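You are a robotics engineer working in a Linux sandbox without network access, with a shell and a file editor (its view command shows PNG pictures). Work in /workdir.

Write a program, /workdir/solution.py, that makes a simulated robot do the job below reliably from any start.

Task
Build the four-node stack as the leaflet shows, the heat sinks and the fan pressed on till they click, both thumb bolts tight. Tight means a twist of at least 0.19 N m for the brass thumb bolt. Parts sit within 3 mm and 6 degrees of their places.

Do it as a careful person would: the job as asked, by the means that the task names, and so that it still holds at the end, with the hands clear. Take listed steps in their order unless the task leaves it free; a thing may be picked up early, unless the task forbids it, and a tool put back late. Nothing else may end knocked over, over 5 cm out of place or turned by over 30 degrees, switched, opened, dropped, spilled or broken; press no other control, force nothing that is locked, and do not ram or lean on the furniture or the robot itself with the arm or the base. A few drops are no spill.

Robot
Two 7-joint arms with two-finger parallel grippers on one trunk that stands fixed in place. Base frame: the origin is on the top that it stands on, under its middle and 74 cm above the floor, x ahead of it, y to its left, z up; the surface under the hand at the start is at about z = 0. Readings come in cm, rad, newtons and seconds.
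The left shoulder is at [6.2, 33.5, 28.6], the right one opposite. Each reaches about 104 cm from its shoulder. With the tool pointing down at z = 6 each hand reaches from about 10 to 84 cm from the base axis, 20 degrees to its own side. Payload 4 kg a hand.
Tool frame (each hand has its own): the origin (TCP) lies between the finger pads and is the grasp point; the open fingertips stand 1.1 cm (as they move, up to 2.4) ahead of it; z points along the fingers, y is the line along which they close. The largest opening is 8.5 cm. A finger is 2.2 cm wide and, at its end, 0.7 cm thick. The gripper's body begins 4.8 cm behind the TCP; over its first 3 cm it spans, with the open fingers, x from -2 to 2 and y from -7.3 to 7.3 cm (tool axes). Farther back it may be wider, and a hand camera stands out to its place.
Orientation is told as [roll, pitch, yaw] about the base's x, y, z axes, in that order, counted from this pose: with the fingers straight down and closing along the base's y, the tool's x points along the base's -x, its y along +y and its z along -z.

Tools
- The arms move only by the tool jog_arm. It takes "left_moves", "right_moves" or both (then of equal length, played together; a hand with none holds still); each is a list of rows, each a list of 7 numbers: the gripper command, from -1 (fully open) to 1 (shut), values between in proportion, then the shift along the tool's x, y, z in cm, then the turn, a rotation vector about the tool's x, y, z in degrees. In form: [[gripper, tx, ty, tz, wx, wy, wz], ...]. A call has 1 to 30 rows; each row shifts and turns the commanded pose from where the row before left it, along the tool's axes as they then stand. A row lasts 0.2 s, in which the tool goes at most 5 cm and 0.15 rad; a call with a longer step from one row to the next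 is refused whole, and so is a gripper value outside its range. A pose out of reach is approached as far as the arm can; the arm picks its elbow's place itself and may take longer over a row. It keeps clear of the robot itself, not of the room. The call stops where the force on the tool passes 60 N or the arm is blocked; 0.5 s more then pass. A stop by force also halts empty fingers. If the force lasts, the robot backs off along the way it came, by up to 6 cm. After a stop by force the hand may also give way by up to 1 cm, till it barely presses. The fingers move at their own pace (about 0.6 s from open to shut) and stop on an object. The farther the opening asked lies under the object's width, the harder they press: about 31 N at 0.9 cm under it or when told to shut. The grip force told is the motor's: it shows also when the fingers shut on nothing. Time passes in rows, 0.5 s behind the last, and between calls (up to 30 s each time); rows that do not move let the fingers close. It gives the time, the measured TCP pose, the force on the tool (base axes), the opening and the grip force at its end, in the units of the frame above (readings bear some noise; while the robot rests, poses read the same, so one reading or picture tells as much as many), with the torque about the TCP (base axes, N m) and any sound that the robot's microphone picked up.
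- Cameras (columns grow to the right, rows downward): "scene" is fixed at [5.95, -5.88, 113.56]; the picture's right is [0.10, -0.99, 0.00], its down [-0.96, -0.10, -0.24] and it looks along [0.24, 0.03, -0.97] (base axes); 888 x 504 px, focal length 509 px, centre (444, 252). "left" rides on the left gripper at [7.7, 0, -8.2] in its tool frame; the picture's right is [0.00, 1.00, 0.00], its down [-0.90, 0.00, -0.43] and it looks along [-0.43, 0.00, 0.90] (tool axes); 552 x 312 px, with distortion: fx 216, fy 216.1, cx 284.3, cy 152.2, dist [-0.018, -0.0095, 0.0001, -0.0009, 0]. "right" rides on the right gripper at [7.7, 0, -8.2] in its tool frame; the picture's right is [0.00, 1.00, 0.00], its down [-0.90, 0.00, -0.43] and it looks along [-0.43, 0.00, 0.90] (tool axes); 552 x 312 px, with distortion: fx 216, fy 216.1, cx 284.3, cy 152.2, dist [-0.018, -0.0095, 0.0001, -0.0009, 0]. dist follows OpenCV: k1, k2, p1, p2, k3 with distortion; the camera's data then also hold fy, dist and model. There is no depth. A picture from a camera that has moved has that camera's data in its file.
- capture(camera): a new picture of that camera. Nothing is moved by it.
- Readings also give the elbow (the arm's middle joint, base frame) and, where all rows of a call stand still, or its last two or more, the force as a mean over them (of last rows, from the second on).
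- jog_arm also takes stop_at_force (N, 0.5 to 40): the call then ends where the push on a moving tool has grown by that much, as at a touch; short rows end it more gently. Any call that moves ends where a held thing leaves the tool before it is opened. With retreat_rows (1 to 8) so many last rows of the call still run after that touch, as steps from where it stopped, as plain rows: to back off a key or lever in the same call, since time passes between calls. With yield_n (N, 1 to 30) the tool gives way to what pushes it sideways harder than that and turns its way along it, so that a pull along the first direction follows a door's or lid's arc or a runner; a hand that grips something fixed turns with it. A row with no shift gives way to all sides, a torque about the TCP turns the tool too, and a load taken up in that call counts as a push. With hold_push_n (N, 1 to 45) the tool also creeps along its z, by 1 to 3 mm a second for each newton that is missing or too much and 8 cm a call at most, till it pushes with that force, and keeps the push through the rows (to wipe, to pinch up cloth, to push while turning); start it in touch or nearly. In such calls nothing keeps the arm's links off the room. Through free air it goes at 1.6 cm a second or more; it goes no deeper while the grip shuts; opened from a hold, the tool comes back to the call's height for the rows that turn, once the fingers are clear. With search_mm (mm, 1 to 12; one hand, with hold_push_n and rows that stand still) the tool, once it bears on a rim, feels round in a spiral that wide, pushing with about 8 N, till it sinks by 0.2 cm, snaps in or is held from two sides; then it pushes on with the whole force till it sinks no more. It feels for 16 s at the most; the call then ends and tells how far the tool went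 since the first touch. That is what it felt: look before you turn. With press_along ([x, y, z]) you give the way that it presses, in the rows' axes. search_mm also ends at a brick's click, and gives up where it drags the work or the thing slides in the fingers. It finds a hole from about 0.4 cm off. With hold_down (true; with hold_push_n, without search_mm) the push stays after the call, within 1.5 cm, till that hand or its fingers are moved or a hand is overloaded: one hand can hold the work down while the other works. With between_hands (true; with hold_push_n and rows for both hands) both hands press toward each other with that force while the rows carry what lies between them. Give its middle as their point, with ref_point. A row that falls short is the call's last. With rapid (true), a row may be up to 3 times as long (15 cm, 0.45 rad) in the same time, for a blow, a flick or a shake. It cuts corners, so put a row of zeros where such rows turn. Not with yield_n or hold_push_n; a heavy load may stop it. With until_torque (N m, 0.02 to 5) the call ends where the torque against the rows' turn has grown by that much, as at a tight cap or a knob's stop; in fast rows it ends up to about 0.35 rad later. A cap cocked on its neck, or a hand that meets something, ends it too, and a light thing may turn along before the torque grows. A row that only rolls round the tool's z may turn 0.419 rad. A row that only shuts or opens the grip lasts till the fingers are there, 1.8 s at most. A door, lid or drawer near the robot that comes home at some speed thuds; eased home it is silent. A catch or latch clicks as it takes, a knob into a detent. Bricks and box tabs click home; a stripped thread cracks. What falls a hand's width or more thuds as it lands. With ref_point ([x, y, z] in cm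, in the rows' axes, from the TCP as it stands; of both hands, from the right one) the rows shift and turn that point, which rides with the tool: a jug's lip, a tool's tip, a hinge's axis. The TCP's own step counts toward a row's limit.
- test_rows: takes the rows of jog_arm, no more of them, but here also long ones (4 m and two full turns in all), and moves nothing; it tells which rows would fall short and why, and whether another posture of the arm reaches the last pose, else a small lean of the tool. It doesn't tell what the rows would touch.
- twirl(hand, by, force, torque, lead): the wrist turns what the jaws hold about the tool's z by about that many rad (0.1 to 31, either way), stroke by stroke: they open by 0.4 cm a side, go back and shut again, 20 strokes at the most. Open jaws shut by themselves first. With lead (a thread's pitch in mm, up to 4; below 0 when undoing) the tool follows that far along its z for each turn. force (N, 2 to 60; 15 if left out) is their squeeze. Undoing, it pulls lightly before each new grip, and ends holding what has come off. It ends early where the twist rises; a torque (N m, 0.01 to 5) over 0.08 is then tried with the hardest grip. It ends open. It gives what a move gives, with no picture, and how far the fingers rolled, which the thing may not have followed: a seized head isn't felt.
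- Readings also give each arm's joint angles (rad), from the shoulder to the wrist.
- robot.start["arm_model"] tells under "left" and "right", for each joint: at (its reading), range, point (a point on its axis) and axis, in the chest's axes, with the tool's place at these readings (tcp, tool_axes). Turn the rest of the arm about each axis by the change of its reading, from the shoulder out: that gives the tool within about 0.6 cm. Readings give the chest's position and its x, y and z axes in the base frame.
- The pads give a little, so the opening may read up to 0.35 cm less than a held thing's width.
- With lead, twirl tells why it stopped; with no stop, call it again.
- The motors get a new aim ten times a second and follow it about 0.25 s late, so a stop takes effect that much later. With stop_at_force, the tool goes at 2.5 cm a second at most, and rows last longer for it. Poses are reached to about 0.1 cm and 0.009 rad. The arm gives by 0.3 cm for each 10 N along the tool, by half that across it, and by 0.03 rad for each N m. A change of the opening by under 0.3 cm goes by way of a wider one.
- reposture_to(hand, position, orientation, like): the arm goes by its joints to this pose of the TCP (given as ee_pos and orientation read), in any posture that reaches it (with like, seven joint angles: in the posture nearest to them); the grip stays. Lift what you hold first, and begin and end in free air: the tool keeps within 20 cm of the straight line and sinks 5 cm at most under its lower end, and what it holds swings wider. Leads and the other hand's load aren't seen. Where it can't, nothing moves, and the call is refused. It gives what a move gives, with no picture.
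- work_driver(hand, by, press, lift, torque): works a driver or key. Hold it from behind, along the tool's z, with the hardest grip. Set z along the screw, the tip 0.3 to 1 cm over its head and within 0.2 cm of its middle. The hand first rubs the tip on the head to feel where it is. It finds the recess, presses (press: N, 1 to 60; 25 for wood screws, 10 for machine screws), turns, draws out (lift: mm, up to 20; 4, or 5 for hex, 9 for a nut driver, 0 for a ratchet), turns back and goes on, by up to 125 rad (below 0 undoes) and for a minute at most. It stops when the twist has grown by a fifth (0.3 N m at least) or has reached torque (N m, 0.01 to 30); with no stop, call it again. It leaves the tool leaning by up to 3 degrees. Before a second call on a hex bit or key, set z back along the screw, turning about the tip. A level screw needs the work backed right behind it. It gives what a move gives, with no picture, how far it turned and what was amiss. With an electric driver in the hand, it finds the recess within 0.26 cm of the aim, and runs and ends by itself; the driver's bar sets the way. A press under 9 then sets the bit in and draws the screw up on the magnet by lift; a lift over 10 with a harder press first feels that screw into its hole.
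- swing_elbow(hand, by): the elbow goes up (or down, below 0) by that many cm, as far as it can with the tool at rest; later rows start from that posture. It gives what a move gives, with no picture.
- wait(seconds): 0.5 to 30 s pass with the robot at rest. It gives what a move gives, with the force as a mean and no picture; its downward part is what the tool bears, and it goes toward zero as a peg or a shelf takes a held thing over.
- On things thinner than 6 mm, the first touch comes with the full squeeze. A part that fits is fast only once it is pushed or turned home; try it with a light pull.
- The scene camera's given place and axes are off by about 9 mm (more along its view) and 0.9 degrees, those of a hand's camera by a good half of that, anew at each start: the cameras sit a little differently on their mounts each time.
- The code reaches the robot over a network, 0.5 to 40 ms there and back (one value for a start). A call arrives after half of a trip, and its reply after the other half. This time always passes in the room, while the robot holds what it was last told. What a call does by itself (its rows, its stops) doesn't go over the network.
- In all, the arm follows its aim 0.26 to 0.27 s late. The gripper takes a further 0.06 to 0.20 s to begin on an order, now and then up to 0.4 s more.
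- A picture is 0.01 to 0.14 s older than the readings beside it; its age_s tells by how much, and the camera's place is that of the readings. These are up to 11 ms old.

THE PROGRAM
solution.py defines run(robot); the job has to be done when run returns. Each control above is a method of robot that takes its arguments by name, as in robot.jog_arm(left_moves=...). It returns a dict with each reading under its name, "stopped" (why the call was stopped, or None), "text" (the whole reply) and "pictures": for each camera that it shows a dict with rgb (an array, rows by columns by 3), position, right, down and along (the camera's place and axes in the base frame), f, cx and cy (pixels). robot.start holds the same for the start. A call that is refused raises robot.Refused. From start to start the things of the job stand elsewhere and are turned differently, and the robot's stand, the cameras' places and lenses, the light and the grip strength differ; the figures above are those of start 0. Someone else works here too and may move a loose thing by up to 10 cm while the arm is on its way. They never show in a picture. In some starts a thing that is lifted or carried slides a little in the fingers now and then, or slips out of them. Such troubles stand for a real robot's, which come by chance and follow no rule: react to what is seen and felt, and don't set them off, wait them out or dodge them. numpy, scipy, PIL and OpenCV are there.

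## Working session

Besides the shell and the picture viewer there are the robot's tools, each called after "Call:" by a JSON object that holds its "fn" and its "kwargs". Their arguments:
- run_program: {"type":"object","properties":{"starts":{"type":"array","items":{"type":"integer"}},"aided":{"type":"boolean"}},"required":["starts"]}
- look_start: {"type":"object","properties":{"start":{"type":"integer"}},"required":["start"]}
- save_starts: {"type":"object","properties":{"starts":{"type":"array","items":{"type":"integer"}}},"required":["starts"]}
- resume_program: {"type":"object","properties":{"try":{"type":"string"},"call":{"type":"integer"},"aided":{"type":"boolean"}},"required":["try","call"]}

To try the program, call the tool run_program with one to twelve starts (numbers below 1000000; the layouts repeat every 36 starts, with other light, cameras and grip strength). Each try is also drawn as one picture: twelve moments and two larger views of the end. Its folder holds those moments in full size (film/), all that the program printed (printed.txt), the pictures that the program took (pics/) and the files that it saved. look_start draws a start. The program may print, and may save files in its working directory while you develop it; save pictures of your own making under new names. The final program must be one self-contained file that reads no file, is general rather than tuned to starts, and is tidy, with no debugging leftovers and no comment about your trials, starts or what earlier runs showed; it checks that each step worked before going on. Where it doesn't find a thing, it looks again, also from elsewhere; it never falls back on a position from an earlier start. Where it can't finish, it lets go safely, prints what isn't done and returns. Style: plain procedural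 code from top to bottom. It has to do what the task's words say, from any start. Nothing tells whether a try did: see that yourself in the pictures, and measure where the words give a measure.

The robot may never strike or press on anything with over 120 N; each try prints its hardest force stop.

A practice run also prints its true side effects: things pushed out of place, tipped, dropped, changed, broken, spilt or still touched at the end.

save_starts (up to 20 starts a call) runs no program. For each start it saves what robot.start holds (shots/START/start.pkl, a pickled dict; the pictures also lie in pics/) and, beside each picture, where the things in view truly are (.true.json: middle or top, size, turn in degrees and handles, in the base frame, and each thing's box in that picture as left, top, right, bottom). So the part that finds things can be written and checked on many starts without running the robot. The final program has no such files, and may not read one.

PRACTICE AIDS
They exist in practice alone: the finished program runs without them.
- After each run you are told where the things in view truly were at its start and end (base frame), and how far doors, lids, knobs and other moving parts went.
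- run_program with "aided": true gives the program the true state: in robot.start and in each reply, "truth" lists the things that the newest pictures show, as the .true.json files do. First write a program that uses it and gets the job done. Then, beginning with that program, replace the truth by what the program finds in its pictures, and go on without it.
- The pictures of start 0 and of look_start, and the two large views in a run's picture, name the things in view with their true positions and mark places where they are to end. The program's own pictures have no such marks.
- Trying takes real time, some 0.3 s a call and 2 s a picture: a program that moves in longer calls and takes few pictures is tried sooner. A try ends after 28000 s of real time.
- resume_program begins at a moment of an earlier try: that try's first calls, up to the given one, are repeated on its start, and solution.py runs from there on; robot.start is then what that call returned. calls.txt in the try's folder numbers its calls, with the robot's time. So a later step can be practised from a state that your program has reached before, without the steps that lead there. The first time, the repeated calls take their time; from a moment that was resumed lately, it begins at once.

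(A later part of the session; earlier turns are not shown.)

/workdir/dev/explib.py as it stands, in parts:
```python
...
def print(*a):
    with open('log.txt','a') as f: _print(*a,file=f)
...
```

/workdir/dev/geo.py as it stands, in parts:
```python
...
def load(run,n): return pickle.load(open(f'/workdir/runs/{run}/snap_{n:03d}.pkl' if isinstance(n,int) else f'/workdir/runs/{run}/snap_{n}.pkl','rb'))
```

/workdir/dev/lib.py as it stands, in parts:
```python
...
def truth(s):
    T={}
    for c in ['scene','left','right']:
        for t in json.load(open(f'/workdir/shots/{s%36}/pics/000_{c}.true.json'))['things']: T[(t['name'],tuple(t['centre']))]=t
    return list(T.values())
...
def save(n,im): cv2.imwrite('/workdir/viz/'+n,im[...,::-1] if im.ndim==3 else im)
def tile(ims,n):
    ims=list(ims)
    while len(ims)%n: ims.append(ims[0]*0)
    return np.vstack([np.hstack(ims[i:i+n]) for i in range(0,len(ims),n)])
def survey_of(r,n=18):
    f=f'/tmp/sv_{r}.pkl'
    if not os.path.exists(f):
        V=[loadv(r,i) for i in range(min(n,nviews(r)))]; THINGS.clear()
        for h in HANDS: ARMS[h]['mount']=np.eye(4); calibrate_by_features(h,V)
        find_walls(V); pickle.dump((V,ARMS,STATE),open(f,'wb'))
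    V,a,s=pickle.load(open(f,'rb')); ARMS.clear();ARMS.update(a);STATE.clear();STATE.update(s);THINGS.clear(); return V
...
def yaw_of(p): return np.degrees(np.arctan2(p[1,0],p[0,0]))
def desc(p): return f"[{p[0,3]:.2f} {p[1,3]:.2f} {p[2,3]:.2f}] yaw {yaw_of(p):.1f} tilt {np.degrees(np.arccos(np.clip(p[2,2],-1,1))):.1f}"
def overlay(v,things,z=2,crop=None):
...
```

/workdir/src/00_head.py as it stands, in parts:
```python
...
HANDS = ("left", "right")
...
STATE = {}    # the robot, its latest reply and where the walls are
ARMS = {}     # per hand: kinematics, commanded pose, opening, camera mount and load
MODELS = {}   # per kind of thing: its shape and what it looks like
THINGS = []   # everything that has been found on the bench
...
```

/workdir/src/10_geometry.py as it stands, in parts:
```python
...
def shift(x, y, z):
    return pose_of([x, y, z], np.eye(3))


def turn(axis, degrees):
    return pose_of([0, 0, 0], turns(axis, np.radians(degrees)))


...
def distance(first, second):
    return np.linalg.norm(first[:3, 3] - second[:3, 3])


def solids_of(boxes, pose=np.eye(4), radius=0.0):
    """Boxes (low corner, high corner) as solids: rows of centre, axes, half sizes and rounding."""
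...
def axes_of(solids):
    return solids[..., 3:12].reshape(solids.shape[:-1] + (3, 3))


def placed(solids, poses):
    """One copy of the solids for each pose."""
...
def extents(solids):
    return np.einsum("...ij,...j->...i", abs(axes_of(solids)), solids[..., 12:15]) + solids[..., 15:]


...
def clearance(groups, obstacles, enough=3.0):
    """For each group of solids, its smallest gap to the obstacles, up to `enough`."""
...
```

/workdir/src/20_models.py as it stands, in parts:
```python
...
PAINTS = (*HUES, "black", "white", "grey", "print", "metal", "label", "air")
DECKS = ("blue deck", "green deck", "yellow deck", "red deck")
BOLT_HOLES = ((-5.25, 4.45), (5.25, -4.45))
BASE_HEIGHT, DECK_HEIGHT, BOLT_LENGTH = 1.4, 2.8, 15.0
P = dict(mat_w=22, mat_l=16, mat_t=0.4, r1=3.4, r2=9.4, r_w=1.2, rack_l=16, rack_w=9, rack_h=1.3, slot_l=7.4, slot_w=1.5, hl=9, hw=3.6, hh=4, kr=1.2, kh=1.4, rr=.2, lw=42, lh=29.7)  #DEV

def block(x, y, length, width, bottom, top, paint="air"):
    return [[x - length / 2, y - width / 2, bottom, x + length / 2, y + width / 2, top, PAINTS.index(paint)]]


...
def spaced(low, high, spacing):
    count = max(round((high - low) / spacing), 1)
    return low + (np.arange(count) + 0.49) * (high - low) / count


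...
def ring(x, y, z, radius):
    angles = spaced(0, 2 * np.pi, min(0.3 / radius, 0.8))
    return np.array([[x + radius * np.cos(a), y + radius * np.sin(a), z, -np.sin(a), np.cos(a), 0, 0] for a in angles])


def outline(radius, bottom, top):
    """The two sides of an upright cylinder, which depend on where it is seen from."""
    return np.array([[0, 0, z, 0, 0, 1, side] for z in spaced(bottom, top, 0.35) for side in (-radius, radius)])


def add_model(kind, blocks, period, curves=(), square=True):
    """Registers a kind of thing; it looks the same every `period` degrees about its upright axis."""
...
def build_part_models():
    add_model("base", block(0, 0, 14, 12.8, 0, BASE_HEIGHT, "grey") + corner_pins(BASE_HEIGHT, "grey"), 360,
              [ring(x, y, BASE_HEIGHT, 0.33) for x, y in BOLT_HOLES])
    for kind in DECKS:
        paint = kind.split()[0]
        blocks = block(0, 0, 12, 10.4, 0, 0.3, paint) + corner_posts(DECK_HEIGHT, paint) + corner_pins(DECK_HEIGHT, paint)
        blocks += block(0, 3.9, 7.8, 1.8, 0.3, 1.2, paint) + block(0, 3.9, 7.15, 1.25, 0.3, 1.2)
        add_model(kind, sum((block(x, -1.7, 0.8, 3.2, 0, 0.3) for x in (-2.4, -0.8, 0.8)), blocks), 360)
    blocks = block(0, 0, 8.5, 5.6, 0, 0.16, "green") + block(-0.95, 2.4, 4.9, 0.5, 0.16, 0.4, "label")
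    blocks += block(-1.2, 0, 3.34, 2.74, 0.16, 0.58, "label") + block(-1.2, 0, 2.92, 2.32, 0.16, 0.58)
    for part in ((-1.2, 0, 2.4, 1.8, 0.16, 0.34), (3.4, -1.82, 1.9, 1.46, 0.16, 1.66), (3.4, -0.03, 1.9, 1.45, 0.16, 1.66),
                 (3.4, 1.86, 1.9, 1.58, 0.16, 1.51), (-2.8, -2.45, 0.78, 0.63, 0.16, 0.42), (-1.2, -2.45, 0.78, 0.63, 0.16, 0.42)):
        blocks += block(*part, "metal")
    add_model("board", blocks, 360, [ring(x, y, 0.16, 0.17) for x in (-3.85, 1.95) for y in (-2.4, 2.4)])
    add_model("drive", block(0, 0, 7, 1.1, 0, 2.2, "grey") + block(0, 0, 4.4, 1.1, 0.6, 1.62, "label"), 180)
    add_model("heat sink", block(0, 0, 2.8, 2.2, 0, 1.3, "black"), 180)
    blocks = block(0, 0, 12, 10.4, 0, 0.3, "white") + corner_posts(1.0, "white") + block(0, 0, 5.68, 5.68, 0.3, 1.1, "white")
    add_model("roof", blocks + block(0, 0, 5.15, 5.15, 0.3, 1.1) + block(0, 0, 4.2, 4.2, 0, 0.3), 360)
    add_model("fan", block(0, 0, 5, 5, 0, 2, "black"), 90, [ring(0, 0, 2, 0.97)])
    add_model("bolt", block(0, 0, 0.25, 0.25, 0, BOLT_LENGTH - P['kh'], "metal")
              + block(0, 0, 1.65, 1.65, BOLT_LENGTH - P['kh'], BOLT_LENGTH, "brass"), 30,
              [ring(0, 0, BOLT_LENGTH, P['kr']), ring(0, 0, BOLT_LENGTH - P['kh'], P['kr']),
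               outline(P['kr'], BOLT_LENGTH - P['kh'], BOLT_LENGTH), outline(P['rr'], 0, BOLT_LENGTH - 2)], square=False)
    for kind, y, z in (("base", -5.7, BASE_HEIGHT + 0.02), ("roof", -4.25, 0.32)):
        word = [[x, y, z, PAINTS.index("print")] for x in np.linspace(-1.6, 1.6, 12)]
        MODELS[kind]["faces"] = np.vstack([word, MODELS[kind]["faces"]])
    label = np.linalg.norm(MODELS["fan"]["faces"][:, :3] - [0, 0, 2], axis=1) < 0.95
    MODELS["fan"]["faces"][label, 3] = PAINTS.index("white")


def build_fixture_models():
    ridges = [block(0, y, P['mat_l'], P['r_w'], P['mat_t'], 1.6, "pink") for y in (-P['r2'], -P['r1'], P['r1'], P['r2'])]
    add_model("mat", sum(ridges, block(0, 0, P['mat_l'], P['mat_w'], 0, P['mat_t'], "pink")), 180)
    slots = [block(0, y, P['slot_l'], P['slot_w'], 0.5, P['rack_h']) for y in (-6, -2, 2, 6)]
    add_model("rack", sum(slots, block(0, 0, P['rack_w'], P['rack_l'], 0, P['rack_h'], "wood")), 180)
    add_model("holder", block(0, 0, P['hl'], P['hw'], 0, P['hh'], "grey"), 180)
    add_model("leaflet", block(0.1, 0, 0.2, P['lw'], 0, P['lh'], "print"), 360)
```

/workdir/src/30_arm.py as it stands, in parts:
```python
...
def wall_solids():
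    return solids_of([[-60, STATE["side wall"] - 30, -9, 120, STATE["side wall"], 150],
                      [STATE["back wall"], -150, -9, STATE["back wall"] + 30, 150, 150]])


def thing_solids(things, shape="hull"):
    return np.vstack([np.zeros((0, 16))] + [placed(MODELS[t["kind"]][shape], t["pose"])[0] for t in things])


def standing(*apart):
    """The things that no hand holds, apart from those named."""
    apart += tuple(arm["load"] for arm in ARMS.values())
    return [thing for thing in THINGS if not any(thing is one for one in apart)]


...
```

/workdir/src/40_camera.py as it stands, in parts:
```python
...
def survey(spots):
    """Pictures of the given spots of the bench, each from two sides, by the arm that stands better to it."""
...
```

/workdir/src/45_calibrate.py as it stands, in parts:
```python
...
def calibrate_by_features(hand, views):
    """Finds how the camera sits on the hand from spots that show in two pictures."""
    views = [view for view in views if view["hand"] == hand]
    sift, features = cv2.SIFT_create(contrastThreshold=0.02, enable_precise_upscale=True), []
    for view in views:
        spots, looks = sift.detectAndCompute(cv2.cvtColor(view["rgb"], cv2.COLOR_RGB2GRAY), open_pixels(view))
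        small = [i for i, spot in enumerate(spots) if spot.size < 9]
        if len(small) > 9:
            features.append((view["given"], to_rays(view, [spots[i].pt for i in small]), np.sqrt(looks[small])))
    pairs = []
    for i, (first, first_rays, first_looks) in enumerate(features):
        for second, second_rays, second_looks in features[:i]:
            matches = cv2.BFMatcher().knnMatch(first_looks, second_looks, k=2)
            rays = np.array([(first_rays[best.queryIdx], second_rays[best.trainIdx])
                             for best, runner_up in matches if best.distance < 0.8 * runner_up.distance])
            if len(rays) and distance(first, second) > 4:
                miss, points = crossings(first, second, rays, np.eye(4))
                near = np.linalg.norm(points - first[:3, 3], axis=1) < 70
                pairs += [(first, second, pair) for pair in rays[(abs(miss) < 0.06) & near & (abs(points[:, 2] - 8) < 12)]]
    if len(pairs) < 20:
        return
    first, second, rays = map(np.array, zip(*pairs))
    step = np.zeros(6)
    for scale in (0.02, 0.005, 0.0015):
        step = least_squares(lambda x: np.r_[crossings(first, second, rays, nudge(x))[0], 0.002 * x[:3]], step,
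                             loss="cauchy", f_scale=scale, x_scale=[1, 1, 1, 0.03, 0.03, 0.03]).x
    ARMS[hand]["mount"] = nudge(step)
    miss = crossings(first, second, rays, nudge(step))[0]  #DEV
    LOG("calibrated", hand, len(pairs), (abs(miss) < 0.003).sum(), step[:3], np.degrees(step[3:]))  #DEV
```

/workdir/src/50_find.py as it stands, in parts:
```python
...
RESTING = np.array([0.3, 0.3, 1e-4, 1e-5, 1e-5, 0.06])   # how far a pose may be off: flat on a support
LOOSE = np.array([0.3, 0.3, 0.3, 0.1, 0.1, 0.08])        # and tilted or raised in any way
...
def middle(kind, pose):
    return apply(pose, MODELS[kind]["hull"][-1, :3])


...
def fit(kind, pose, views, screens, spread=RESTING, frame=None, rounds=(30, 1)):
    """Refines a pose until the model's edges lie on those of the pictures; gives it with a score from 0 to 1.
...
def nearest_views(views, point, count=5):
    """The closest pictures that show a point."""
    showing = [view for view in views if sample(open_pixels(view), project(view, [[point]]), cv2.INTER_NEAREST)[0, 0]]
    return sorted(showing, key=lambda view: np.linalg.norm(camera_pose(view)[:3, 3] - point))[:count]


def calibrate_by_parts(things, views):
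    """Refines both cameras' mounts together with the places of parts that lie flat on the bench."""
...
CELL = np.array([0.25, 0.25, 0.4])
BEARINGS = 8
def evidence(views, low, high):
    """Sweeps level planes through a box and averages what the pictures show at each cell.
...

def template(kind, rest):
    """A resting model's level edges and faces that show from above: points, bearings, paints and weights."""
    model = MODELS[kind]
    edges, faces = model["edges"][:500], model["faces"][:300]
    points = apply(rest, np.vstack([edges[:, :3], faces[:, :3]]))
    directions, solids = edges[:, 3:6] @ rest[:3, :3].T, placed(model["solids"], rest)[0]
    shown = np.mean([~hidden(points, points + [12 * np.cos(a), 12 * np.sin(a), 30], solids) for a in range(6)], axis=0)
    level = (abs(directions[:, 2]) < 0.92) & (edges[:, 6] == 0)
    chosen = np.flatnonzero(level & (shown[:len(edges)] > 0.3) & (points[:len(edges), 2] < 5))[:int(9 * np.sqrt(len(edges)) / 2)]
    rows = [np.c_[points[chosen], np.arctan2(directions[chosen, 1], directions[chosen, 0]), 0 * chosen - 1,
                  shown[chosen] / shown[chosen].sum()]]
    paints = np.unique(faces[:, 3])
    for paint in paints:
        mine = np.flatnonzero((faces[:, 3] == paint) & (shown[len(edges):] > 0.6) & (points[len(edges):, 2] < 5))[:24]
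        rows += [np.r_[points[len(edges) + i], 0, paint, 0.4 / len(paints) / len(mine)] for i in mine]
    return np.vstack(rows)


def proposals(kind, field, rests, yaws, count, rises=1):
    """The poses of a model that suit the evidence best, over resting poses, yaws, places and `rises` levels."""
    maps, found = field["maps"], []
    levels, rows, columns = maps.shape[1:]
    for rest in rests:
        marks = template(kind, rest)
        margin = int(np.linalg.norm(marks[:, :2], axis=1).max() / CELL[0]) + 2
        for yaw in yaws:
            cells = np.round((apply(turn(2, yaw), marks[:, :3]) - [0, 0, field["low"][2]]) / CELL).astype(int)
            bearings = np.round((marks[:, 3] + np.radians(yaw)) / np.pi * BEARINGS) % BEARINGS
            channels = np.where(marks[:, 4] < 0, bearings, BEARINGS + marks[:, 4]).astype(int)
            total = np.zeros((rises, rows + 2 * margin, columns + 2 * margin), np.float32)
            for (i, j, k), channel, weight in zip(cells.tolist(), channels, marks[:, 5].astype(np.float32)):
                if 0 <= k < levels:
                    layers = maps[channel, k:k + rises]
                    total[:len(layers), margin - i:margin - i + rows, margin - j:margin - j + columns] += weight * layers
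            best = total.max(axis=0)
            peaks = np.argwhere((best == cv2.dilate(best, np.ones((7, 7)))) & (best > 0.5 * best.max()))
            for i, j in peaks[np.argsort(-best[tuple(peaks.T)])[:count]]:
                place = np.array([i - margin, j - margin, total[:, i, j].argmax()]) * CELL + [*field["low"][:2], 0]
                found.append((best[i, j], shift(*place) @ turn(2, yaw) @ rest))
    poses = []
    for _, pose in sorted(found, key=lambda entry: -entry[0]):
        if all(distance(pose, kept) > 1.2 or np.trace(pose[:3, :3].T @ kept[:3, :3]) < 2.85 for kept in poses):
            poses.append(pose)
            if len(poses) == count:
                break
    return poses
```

View /workdir/viz/a.jpg

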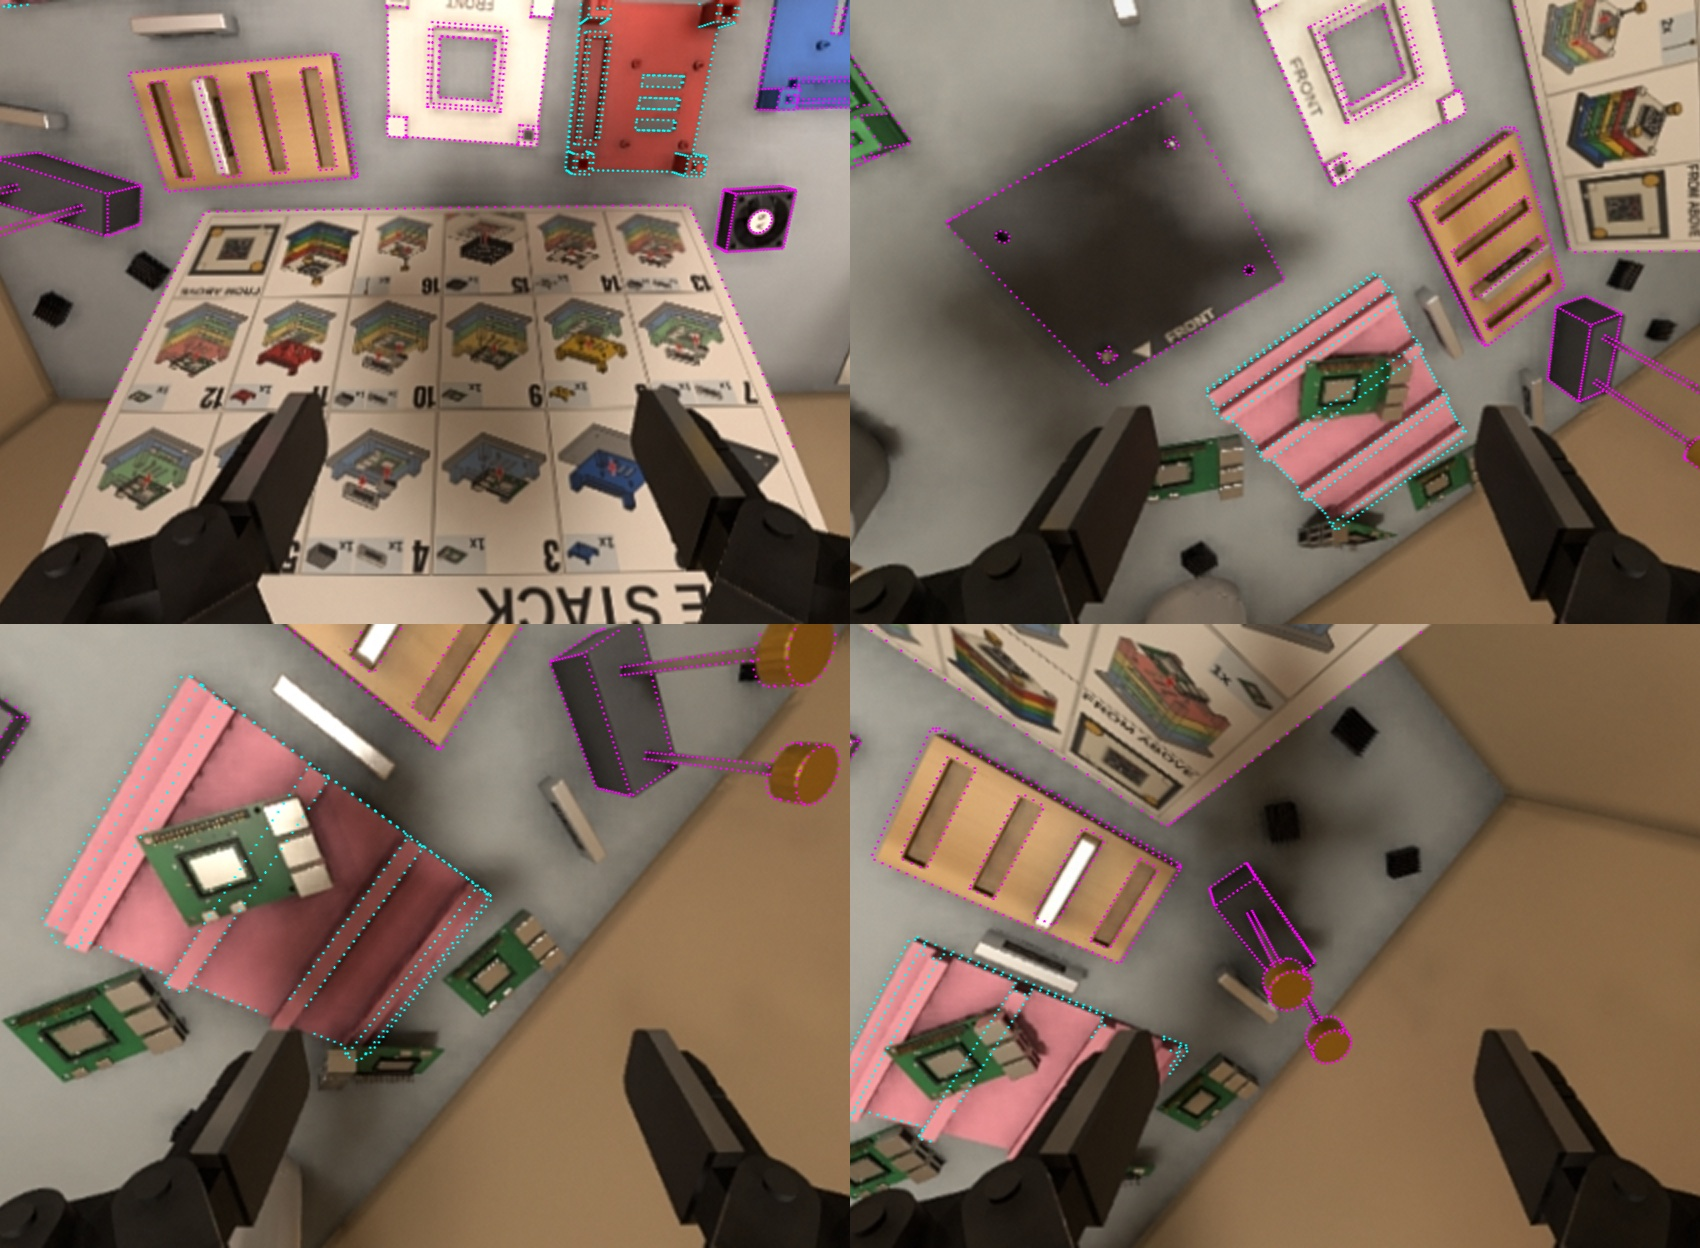

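```bash
cd /workdir && cat > /tmp/t.py <<'EOF'
exec(open('/workdir/dev/lib.py').read())
build_part_models();build_fixture_models();N=np.zeros((0,16));D=pickle.load(open('/tmp/D.pkl','rb'))
def paint_match(*a): return 1
def total(kind,keep=False):
    (build_part_models if kind=='bolt' else build_fixture_models)();S=[]
    for V,M,T in D:
        for h in HANDS: ARMS[h]={'mount':M[h]}
        for t in T:
            if t['kind']!=kind: continue
            sp={'bolt':np.array([.3,.3,.3,.02,.02,1e-5]),'leaflet':np.array([.5,.5,.2,1e-4,.04,.01])}.get(kind,RESTING)
            q,sc=fit(kind,t['pose'],nearest_views(V,middle(kind,t['pose']),8 if kind!='leaflet' else 18),thing_solids([u for u in T if u is not t],'solids'),sp,rounds=(1,1));S.append(sc)
            if keep: t['pose']=q
    return np.mean(S)
P.update(mat_t=.6,r1=3.5,r2=9.5)
for kind,keys,st in (('mat','mat_t mat_w mat_l r1 r2 r_w',.1),('rack','rack_l rack_w rack_h slot_l slot_w',.1),('holder','hl hw hh',.1),('bolt','kr kh rr',.04),('leaflet','lw lh',.4)):
    for it in range(2):
        for k in keys.split():
            v0=P[k];R=[]
            for d in range(-3,4):
                P[k]=v0+d*st;R.append(total(kind))
            P[k]=v0+(np.argmax(R)-3)*st;total(kind,True)
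            if it: print(k,round(P[k],2),np.array(R)*100)
    if kind in('bolt','leaflet'): print([desc(t['pose']) for V,M,T in D for t in T if t['kind']==kind])
EOF
time python /tmp/t.py
```

```text
mat_t 0.6 [36.41 36.65 37.79 39.22 39.4  38.3  36.69]
mat_w 21.5 [40.76 41.53 40.86 39.38 37.82 36.65 35.88]
mat_l 15.9 [38.72 39.3  40.76 41.52 40.97 39.61 38.82]
r1 3.4 [32.05 34.29 38.42 41.53 37.97 33.65 32.12]
r2 8.9 [46.55 43.27 41.98 41.53 41.32 40.76 40.11]
r_w 1.2 [39.27 42.94 45.54 46.54 45.69 43.52 40.81]
rack_l 15.6 [58.15 60.2  60.67 59.43 57.13 54.71 53.01]
rack_w 8.8 [52.14 55.98 59.79 60.68 58.4  54.48 51.04]
rack_h 1.3 [40.   48.03 56.95 60.68 55.33 46.08 39.56]
slot_l 7.2 [58.2  59.26 60.3  60.68 60.14 58.96 57.73]
slot_w 1.3 [51.24 54.7  58.59 60.68 59.03 54.26 48.77]
hl 8.9 [50.03 51.8  53.37 53.35 51.74 49.56 48.1 ]
hw 3.6 [48.06 53.59 55.74 53.37 48.63 45.71 45.12]
hh 4.4 [38.98 43.08 49.38 55.74 59.95 59.66 55.03]
kr 1.2 [42.43 44.57 47.9  51.29 51.85 50.02 46.09]
kh 1.16 [52.84 52.61 52.45 51.88 51.18 50.39 49.62]
rr 0.28 [45.12 46.55 51.42 52.88 49.55 44.04 39.98]
['[51.38 -34.58 -0.03] yaw 70.3 tilt 0.1', '[53.15 -29.63 -0.03] yaw 70.3 tilt 0.9', '[52.56 -77.36 0.02] yaw 98.3 tilt 0.6', '[51.67 -72.22 0.01] yaw 98.3 tilt 1.0', '[49.27 -79.06 -0.07] yaw 92.0 tilt 0.2', '[49.05 -73.94 -0.05] yaw 92.0 tilt 0.8']
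lw 42.0 [46.01 58.69 62.19 65.68 59.98 47.49 37.45]
lh 30.1 [64.58 65.21 63.16 65.68 63.21 63.72 63.75]
['[54.48 -0.94 0.61] yaw -0.0 tilt 30.0', '[48.23 -45.40 0.52] yaw 0.4 tilt 29.6', '[49.67 -47.04 0.66] yaw 1.0 tilt 30.0']
real	0m39.149s
user	0m38.658s
sys	0m0.511s
```

```bash
cd /workdir && sed -i 's/^P.update.*/P.update(mat_t=.6,r1=3.4,r2=8.6,mat_w=21.5,mat_l=16,hh=4.5,hl=9,hw=3.5,rr=.27)/; s/(.rack.,.rack_l[^)]*),//; s/,(.leaflet.,.lw lh.,.4)//' /tmp/t.py && python /tmp/t.py | cut -c1-100; cat > /tmp/t2.py <<'EOF'
exec(open('/workdir/dev/lib.py').read())
fs=sorted(glob.glob('/workdir/runs/005_start0/snap_r*.pkl'))
save('a.jpg',tile([pickle.load(open(f,'rb'))['rgb'] for f in fs if len(os.path.basename(f))<12][:6],3))
EOF
python /tmp/t2.py
```

```text
mat_t 0.6 [45.42 47.54 49.5  49.97 48.75 46.82 44.92]
mat_w 21.5 [45.75 47.39 49.23 49.97 49.3  47.86 46.36]
mat_l 15.9 [47.08 47.7  49.2  49.97 49.44 48.02 47.04]
r1 3.4 [40.3  42.34 46.93 49.98 46.15 41.8  40.49]
r2 8.8 [41.94 44.02 47.74 49.98 46.55 43.26 42.01]
r_w 1.2 [39.36 44.64 48.94 49.97 47.34 43.38 40.05]
hl 9.0 [53.38 55.47 57.86 59.97 59.98 57.73 55.09]
hw 3.6 [46.83 52.8  58.95 59.98 55.45 49.89 47.46]
hh 4.4 [43.63 49.9  56.14 59.98 59.1  53.93 47.55]
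kr 1.2 [42.48 44.68 48.05 51.43 51.95 50.07 46.16]
kh 1.16 [52.95 52.77 52.54 51.96 51.24 50.48 49.71]
rr 0.27 [47.03 45.28 50.37 52.96 50.74 45.4  40.81]
['[51.39 -34.58 -0.03] yaw 70.3 tilt 0.1', '[53.15 -29.63 -0.03] yaw 70.3 tilt 0.9', '[52.56 -77.35 
```

View /workdir/viz/a.jpg

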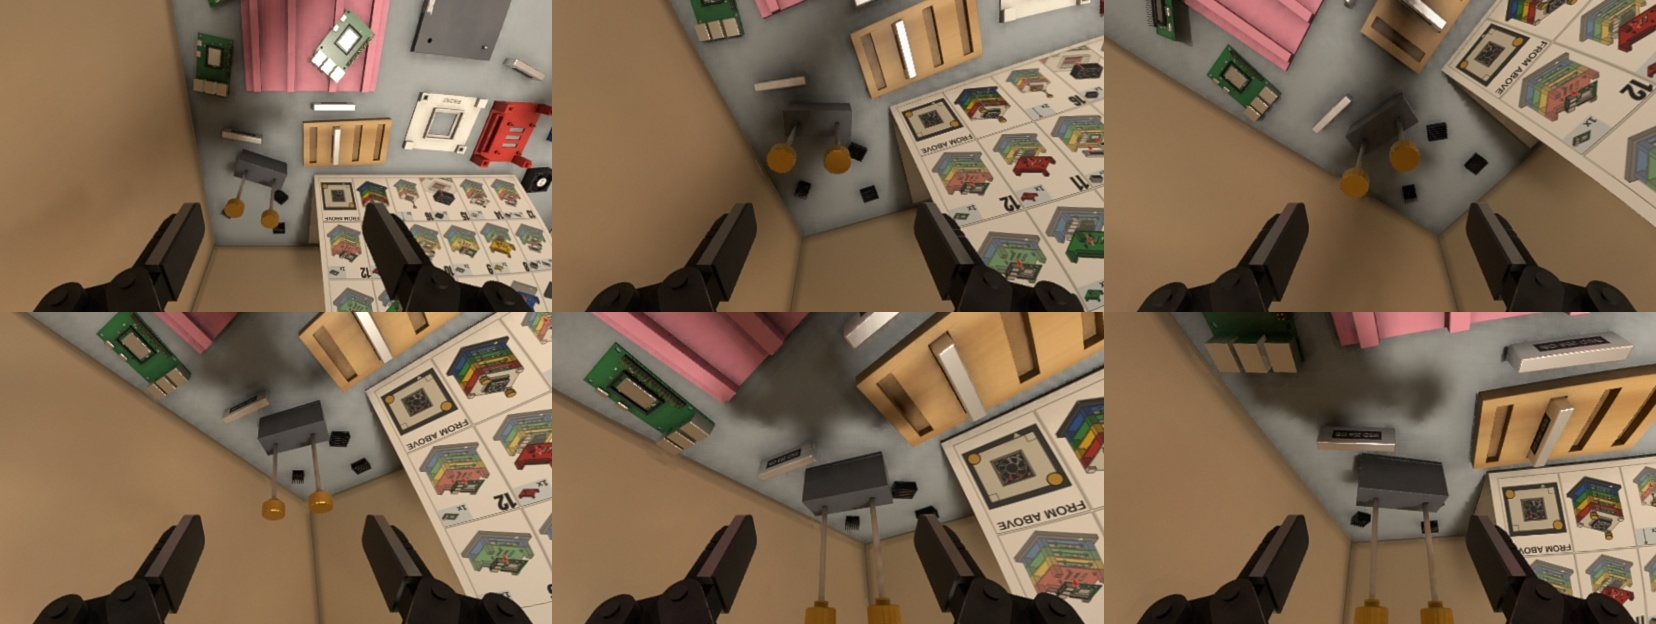

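```bash
cd /workdir && python - <<'EOF'
import re
s=open('src/20_models.py').read()
s=re.sub(r"P = dict.*\n","",s)
s=s.replace("BASE_HEIGHT, DECK_HEIGHT, BOLT_LENGTH = 1.4, 2.8, 15.0","BASE_HEIGHT, DECK_HEIGHT = 1.4, 2.8\nROD_LENGTH, KNOB_BOTTOM, KNOB_TOP = 13.0, 13.3, 14.6")
a=s.index('    add_model("bolt"');b=s.index('    for kind, y, z in (("base"')
s=s[:a]+'''    blocks = block(0, 0, 0.36, 0.36, 0, KNOB_BOTTOM, "metal") + block(0, 0, 1.68, 1.68, KNOB_BOTTOM, KNOB_TOP, "brass")
    add_model("bolt", blocks, 30, [ring(0, 0, KNOB_TOP, 1.22), ring(0, 0, KNOB_BOTTOM, 1.22),
                                   outline(1.22, KNOB_BOTTOM, KNOB_TOP), outline(0.27, 0, ROD_LENGTH)], square=False)
    MODELS["bolt"]["hull"] = solids_of(block(0, 0, 0.6, 0.6, 0, KNOB_BOTTOM) + block(0, 0, 2.4, 2.4, KNOB_BOTTOM, KNOB_TOP))
'''+s[b:]
a=s.index('def build_fixture_models')
s=s[:a]+'''def build_fixture_models():
    ridges = [block(0, y, 16, 1.2, 0.6, 1.6, "pink") for y in (-8.8, -3.4, 3.4, 8.8)]
    add_model("mat", sum(ridges, block(0, 0, 16, 21.5, 0, 0.6, "pink")), 180)
    slots = [block(0, y, 7.25, 1.35, 0.5, 1.3) for y in RACK_SLOTS]
    add_model("rack", sum(slots, block(0, 0, 8.8, 15.6, 0, 1.3, "wood")), 180)
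    add_model("holder", block(0, 0, 9, 3.6, 0, 4.45, "grey"), 180)
    add_model("leaflet", block(0.1, 0, 0.2, 42, 0, 30, "print"), 360)
    add_model("clutter", block(0, 0, 3, 3, 0, 4, "grey"), 90)
'''
s=s.replace("BOLT_HOLES = ((-5.25, 4.45), (5.25, -4.45))\n","BOLT_HOLES = ((-5.25, 4.45), (5.25, -4.45))\nRACK_SLOTS = (-6, -2, 2, 6)\n")
open('src/20_models.py','w').write(s)
s=open('src/45_calibrate.py').read()
s=s.replace("0.002 * x[:3]]","x[:3] * [0.002, 0.002, 0.0005]]")
open('src/45_calibrate.py','w').write(s)
s=open('src/50_find.py').read()
s=s.replace("def proposals(kind, field, rests, yaws, count, rises=1):","def proposals(kind, field, rests, yaws, count, screens, rises=1):")
s=s.replace('''        if all(distance(pose, kept) > 1.2 or np.trace(pose[:3, :3].T @ kept[:3, :3]) < 2.85 for kept in poses):
            poses.append(pose)
            if len(poses) == count:
                break
    return poses
''','''        if not any(same_pose(kind, pose, kept, 1.2, 20) for kept in poses) and not overlaps(kind, pose, screens, 0.7):
            poses.append(pose)
            if len(poses) == count:
                break
    return poses
''')
s=s.replace('''def template(kind, rest):''','''def twins(kind, pose):
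    """All poses in which a thing looks the same as in this one."""
    return [pose @ turn(2, yaw) for yaw in range(0, 360, MODELS[kind]["period"])]


def same_pose(kind, first, second, apart, degrees):
    return distance(first, second) < apart and any(
        np.trace(twin[:3, :3].T @ second[:3, :3]) > 1 + 2 * np.cos(np.radians(degrees)) for twin in twins(kind, first))


def overlaps(kind, pose, solids, depth):
    return clearance(placed(MODELS[kind]["solids"], pose), solids, 0.0)[0] < -depth


def template(kind, rest):''')
open('src/50_find.py','w').write(s)
EOF
cat > src/55_search.py <<'EOF'


def laid(kind, rotation):
    """The pose in which a turned thing just touches the bench, with its middle over the origin."""
    hull = placed(MODELS[kind]["hull"], rotation)[0]
    return shift(-hull[-1, 0], -hull[-1, 1], (extents(hull)[:, 2] - hull[:, 2]).max()) @ rotation


def yaws_of(kind, period=None):
    return spaced(0, period or MODELS[kind]["period"], min(np.degrees(0.5 / np.hypot(*MODELS[kind]["hull"][0, 12:14])), 15))


def footprints(field, things, margin):
    """Which cells of the evidence lie under these things."""
    mask = np.zeros(field["maps"].shape[2:], np.uint8)
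    signs = np.array(np.meshgrid([-1, 1], [-1, 1], [-1, 1])).reshape(3, 8).T
    for solid in thing_solids(things):
        corners = solid[:3] + (signs * (solid[12:15] + margin)) @ axes_of(solid).T
        cv2.fillConvexPoly(mask, cv2.convexHull(np.round((corners - field["low"]) / CELL)[:, [1, 0]].astype(np.int32)), 1)
    return mask > 0


def board_proposals(views, field, screens, others):
    """Boards often lean on other things, so each green patch is searched over tilts and heights as well."""
    green = field["maps"][BEARINGS + PAINTS.index("green"), :7].mean(axis=0)
    green[footprints(field, [thing for thing in others if thing["kind"] in ("green deck", "board")], 0.5)] = 0
    green = cv2.GaussianBlur(green, (0, 0), 7, borderType=cv2.BORDER_CONSTANT)
    rests = [laid("board", turn(2, way) @ turn(0, tilt) @ turn(2, -way))
             for tilt, ways in ((0, 1), (13, 8), (27, 12)) for way in np.arange(ways) * 360 / ways]
    peaks = np.argwhere((green == cv2.dilate(green, np.ones((25, 25)))) & (green > 15))
    poses = []
    for cell in peaks[np.argsort(-green[tuple(peaks.T)])[:6]]:
        spot = field["low"] + CELL * [*cell, 0]
        near = evidence(nearest_views(views, spot, 8), spot - [7.5, 7.5, 0], spot + [7.5, 7.5, 4.8])
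        poses += proposals("board", near, rests, range(0, 360, 10), 6, screens, rises=5)
    return poses


def findings(kind, views, field, others):
    """Scores and poses at which things of a kind may lie within the evidence, the best first."""
    screens, flat = thing_solids(others, "solids"), [np.eye(4)]
    if kind == "leaflet":
        poses = proposals(kind, field, [shift(0, 0, 0.55) @ turn(1, 30)], (-1.5, 0, 1.5), 40, screens)
        tries = [(pose, np.array([0.5, 1, 0.1, 1e-5, 0.01, 0.02])) for pose in poses if pose[0, 3] > STATE["back wall"] - 26]
    elif kind == "bolt":
        tries = [(thing["pose"] @ shift(x, 0, 15 - KNOB_TOP), np.array([0.3, 0.3, 0.1, 0.01, 0.01, 1e-5]))
                 for thing in others if thing["kind"] == "holder" for x in (-2.6, 2.6)]
    elif kind == "board":
        poses = board_proposals(views, field, screens, others)
        tries = [(pose, LOOSE) for pose in poses] + [(pose, RESTING) for pose in poses if pose[2, 3] < 0.1]
    else:
        count = {"drive": 16, "heat sink": 16, "holder": 12}.get(kind, 5)
        poses = proposals(kind, field, flat, yaws_of(kind), count, screens)
        if kind in ("base", "roof"):
            poses += [pose @ turn(2, 180) for pose in poses]
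        if kind == "drive":
            poses += proposals(kind, field, [laid(kind, turn(0, 90))], yaws_of(kind), 6, screens)
            poses += [thing["pose"] @ shift(0, y, 0.5) for thing in others if thing["kind"] == "rack" for y in RACK_SLOTS]
        tries = [(pose, RESTING) for pose in poses]
    found = []
    for pose, spread in tries:
        pose, score = fit(kind, pose, nearest_views(views, middle(kind, pose), 6), screens, spread, rounds=(30, 10, 1))
        found.append((score * (0.95 if spread is LOOSE else 1), pose))
    return sorted(found, key=lambda entry: -entry[0])


def discover(kind, number, views, field):
    """Adds the best findings of a kind to the known things, until there are `number` of them."""
    for score, pose in findings(kind, views, field, standing()):
        alike = [thing for thing in THINGS if thing["kind"] == kind]
        taken = overlaps(kind, pose, thing_solids(alike), 0.3) or any(distance(pose, one["pose"]) < 2 for one in alike)
        if kind == "leaflet":
            taken = any(distance(pose, one["pose"]) < 42 for one in alike)
        if kind != "bolt":
            taken |= overlaps(kind, pose, thing_solids(standing(), "solids"), 0.35)
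        if not taken and score > 0.1: LOG("found" if len(alike) < number else "  spare", kind, round(score, 2), DESC(pose))  #DEV
        if len(alike) < number and score > 0.15 and not taken:
            THINGS.append({"kind": kind, "pose": pose, "score": score, "seat": None})


def mark_clutter(field):
    """Whatever is coloured or dark and not a known thing belongs to another job and is kept clear of."""
    kinds = [BEARINGS + PAINTS.index(paint) for paint in ("blue", "green", "red", "wood", "brass", "black")]
    odd = (field["maps"][kinds, 2].sum(axis=0) > 170) & ~footprints(field, THINGS, 1.0)
    rows, columns = np.array(odd.shape) // 12
    share = odd[:rows * 12, :columns * 12].reshape(rows, 12, columns, 12).mean(axis=(1, 3))
    for i, j in np.argwhere(share > 0.2):
        x, y, _ = field["low"] + CELL * [12 * i + 5.5, 12 * j + 5.5, 0]
        if STATE["side wall"] + 65 < y < STATE["side wall"] + 100 and 5 < x < STATE["back wall"] - 20:
            THINGS.append({"kind": "clutter", "pose": shift(x, y, 0), "seat": None})


def bench_evidence(views, height=2.8):
    return evidence(views, [-6, STATE["side wall"], 0], [STATE["back wall"], STATE["side wall"] + 100, height])


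def take_stock(views):
    """Finds the leaflets, the fixtures and all parts in the pictures of a survey."""
    back, side = STATE["back wall"], STATE["side wall"]
    discover("leaflet", 2, views, evidence(views, [back - 28, side, 0], [back - 8, side + 135, 4.4]))
    for view in views:
        del view["open"]
    field = bench_evidence(views, 4.4)
    for kind in (*DECKS, "roof", "fan", "base"):
        discover(kind, 1, views, field)
    calibrate_by_parts([thing for thing in THINGS if thing["kind"] != "leaflet"], views)
    for kind, number in (("mat", 1), ("rack", 1), ("board", 4), ("holder", 1), ("bolt", 2), ("drive", 4), ("heat sink", 4)):
        discover(kind, number, views, field)
    mark_clutter(field)
EOF
cat >> dev/lib.py <<'EOF'
DESC=desc
NAMES={'stack base':'base','node board':'board','silver drive':'drive','white roof':'roof','black heat sink':'heat sink'}
def check(s):
    out=[]
    for t in truth(s):
        k=NAMES.get(t['name'],t['name']); c=[u for u in THINGS if u['kind']==k]
        if k not in MODELS: continue
        if not c: out.append(f'MISSING {k}');continue
        u=min(c,key=lambda u:np.linalg.norm(middle(k,u['pose'])-t['centre']));d=np.linalg.norm(middle(k,u['pose'])-t['centre']);per=MODELS[k]['period']
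        dy=abs((yaw_of(u['pose'])-t['yaw']+per/2)%per-per/2);dt=abs(np.degrees(np.arccos(min(u['pose'][2,2],1)))-t['tilt'])
        if d>.25 or dy>(6 if k=='heat sink' else 2.5) or dt>3: out.append(f"BAD {k} {t['centre']} yaw {t['yaw']} tilt {t['tilt']}: d {d:.2f} dyaw {dy:.1f} dtilt {dt:.1f} sc {u['score']:.2f}")
    return out
EOF
cat > /tmp/t.py <<'EOF'
exec(open('/workdir/dev/lib.py').read())
build_part_models();build_fixture_models()
for r in sys.argv[1:]:
    V=survey_of(r);L=[]
    LOG=lambda *a:L.append(a)
    t=time.time();take_stock(V);print(r,round(time.time()-t),STATE['side wall'],STATE['back wall'],sum(t['kind']=='clutter' for t in THINGS),[t['pose'][:2,3].round(1)-[STATE['back wall'],STATE['side wall']] for t in THINGS if t['kind'] in('leaflet','fan','holder')])
    o={}
    for l in L:
        if l[0]=='found': o.setdefault(l[1][:5],[]).append(f'{l[2]*100:.0f}')
        if l[0]=='  spare' and '(' not in o[l[1][:5]][-1]: o[l[1][:5]].append(f'({l[2]*100:.0f})')
    print('  ',' '.join(k+':'+','.join(v) for k,v in o.items()));[print('  ',c) for c in check(int(r.split('_')[1]))]
    pickle.dump((ARMS,STATE,THINGS),open(f'/workdir/dev/world_{r.split("_")[1]}.pkl','wb'))
EOF
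cp /tmp/t.py dev/stock.py; python dev/stock.py 9_0 9_2 9_19
```

```text
9_0 26 -44.25 74.75 20 [array([-20.05, 105.65]), array([-20.25,  43.25]), array([-19.15,  69.95]), array([-22.45,  12.15])]
   leafl:65,60 blue :55,(11) green:53 yello:51,(12) red d:57 roof:50 fan:61,(18) base:57,(40) mat:44 rack:59 board:49,40,37,37 holde:56,(26) bolt:48,44 drive:45,42,40,40,(36) heat :51,48,43,40,(19)
   BAD drive [47.7, -18.6, 1.6] yaw 3.0 tilt 0: d 7.13 dyaw 87.4 dtilt 0.0 sc 0.45
9_2 26 -89.5 69.5 15 [array([-21.3,  44. ]), array([-20. , 105.5]), array([-20.3,  76. ]), array([-17.4,  14.7])]
   leafl:52,49 blue :49,(10) green:46 yello:39,(10) red d:49 roof:35,(16) fan:47,(15) base:56,(37) mat:25 rack:41 board:44,38,38,36 holde:61,(31) bolt:52,51 drive:43,41,40,37,(33) heat :45,39,38
   BAD drive [64.7, -76.5, 1.1] yaw -124.0 tilt 0: d 26.48 dyaw 52.0 dtilt 0.0 sc 0.40
   BAD heat sink [41.0, -79.0, 0.7] yaw -146.0 tilt 0: d 15.76 dyaw 2.6 dtilt 0.0 sc 0.45
9_19 23 -89.5 69.75 15 [array([-20.05,  42.4 ]), array([-20.35, 105.5 ]), array([-24.35,  74.2 ]), array([-20.65,  13.  ])]
   leafl:59,50 blue :55,(11) green:52 yello:47,(11) red d:55 roof:37 fan:55,(15) base:57,(39) mat:44 rack:46 board:45,40,36,33 holde:58,(49) bolt:44,44 drive:42,40,32,30,(29) heat :47,47,47,46
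   BAD drive [41.2, -55.5, 1.6] yaw 0.0 tilt 0: d 4.04 dyaw 0.2 dtilt 0.0 sc 0.30
   BAD drive [59.1, -76.1, 1.1] yaw -112.0 tilt 0: d 24.44 dyaw 68.2 dtilt 0.0 sc 0.30
   BAD drive [41.2, -67.5, 1.6] yaw 0.0 tilt 0: d 7.96 dyaw 0.2 dtilt 0.0 sc 0.30
```

```bash
cd /workdir && cat > /tmp/t.py <<'EOF'
exec(open('/workdir/dev/lib.py').read())
build_part_models();build_fixture_models()
for r in sys.argv[2:]:
    V=survey_of(r);a,s,T=pickle.load(open(f'/workdir/dev/world_{r.split("_")[1]}.pkl','rb'));ARMS.update(a)
    for v in V: del v['open']
    for k in sys.argv[1].split(','):
        THINGS[:]=[t for t in T if t['kind'] not in (k,'clutter')]
        LOG=print
        discover(k,4,V,bench_evidence(V))
EOF
cp /tmp/t.py dev/redo.py; python dev/redo.py drive 9_0 9_2 9_19 | awk '$3>0.24';python dev/redo.py 'heat sink' 9_2
```

```text
found drive 0.46 [40.66 -19.56 -0.00] yaw 90.4 tilt 0.0
found drive 0.42 [34.08 11.87 0.00] yaw 71.0 tilt 0.0
found drive 0.41 [28.47 51.02 0.55] yaw 179.9 tilt 90.0
found drive 0.4 [46.07 -35.27 -0.00] yaw 78.1 tilt 0.0
  spare drive 0.36 [35.44 51.26 0.00] yaw 0.1 tilt 0.0
  spare drive 0.35 [37.46 51.24 0.00] yaw 0.3 tilt 0.0
  spare drive 0.28 [47.67 -18.54 0.50] yaw 3.6 tilt 0.0
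  spare drive 0.27 [38.15 -19.77 0.55] yaw 90.6 tilt 90.0
found drive 0.43 [36.38 -87.19 -0.00] yaw 176.3 tilt 0.0
found drive 0.41 [32.58 -48.00 -0.00] yaw 91.4 tilt 0.0
found drive 0.4 [41.33 -64.04 0.50] yaw 4.0 tilt 0.0
found drive 0.37 [30.36 7.07 0.00] yaw 0.0 tilt 0.0
  spare drive 0.32 [21.26 6.24 -0.00] yaw 0.0 tilt 0.0
  spare drive 0.32 [21.93 5.65 0.55] yaw 180.0 tilt 90.0
  spare drive 0.31 [23.06 6.24 -0.00] yaw 0.1 tilt 0.0
  spare drive 0.29 [36.53 7.42 0.55] yaw 180.0 tilt 90.0
  spare drive 0.28 [36.53 9.63 0.55] yaw 0.1 tilt 90.0
  spare drive 0.25 [36.60 10.00 -0.00] yaw 180.0 tilt 0.0
found drive 0.4 [36.72 5.75 0.55] yaw -179.9 tilt 90.0
found drive 0.38 [24.52 5.73 0.55] yaw 179.8 tilt 90.0
found drive 0.32 [35.58 8.97 0.00] yaw -0.0 tilt 0.0
found drive 0.3 [41.13 -59.54 0.50] yaw -0.2 tilt 0.0
  spare drive 0.29 [29.51 4.88 0.00] yaw -0.2 tilt 0.0
  spare drive 0.28 [41.23 -67.46 0.50] yaw 0.5 tilt 0.0
found heat sink 0.45 [26.84 -85.93 -0.00] yaw 36.5 tilt 0.0
found heat sink 0.39 [7.74 -62.51 -0.00] yaw 154.7 tilt 0.0
found heat sink 0.36 [4.98 -67.68 -0.00] yaw -2.0 tilt 0.0
```

```bash
cd /workdir && cat >> dev/lib.py <<'EOF'
def world(r):
    V=survey_of(r);a,s,T=pickle.load(open(f'/workdir/dev/world_{r.split("_")[1]}.pkl','rb'));ARMS.update(a);THINGS[:]=T
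    for v in V: v.pop('open',0)
    return V
def strip(V,p,things=(),n=7,z=4,r=110):
    p=np.array(p,float);W=nearest_views(V,p,n);ims=[overlay(v,list(things),z,(p,r)) for v in W];return np.hstack(ims+[np.zeros((2*r,2*r,3),np.uint8)]*(n-len(ims)))
EOF
cat > /tmp/t.py <<'EOF'
exec(open('/workdir/dev/lib.py').read())
build_part_models();build_fixture_models()
ims=[]
for r,p in (('9_0',[47.7,-18.6,1.6]),('9_2',[64.7,-76.5,1.1]),('9_2',[41,-79,.7]),('9_19',[59.1,-76.1,1.1]),('9_19',[41.2,-55.5,1.6])):
    V=world(r);ims.append(strip(V,p,z=3))
save('a.jpg',np.vstack(ims))
EOF
python /tmp/t.py
```

```text
(no output)
```

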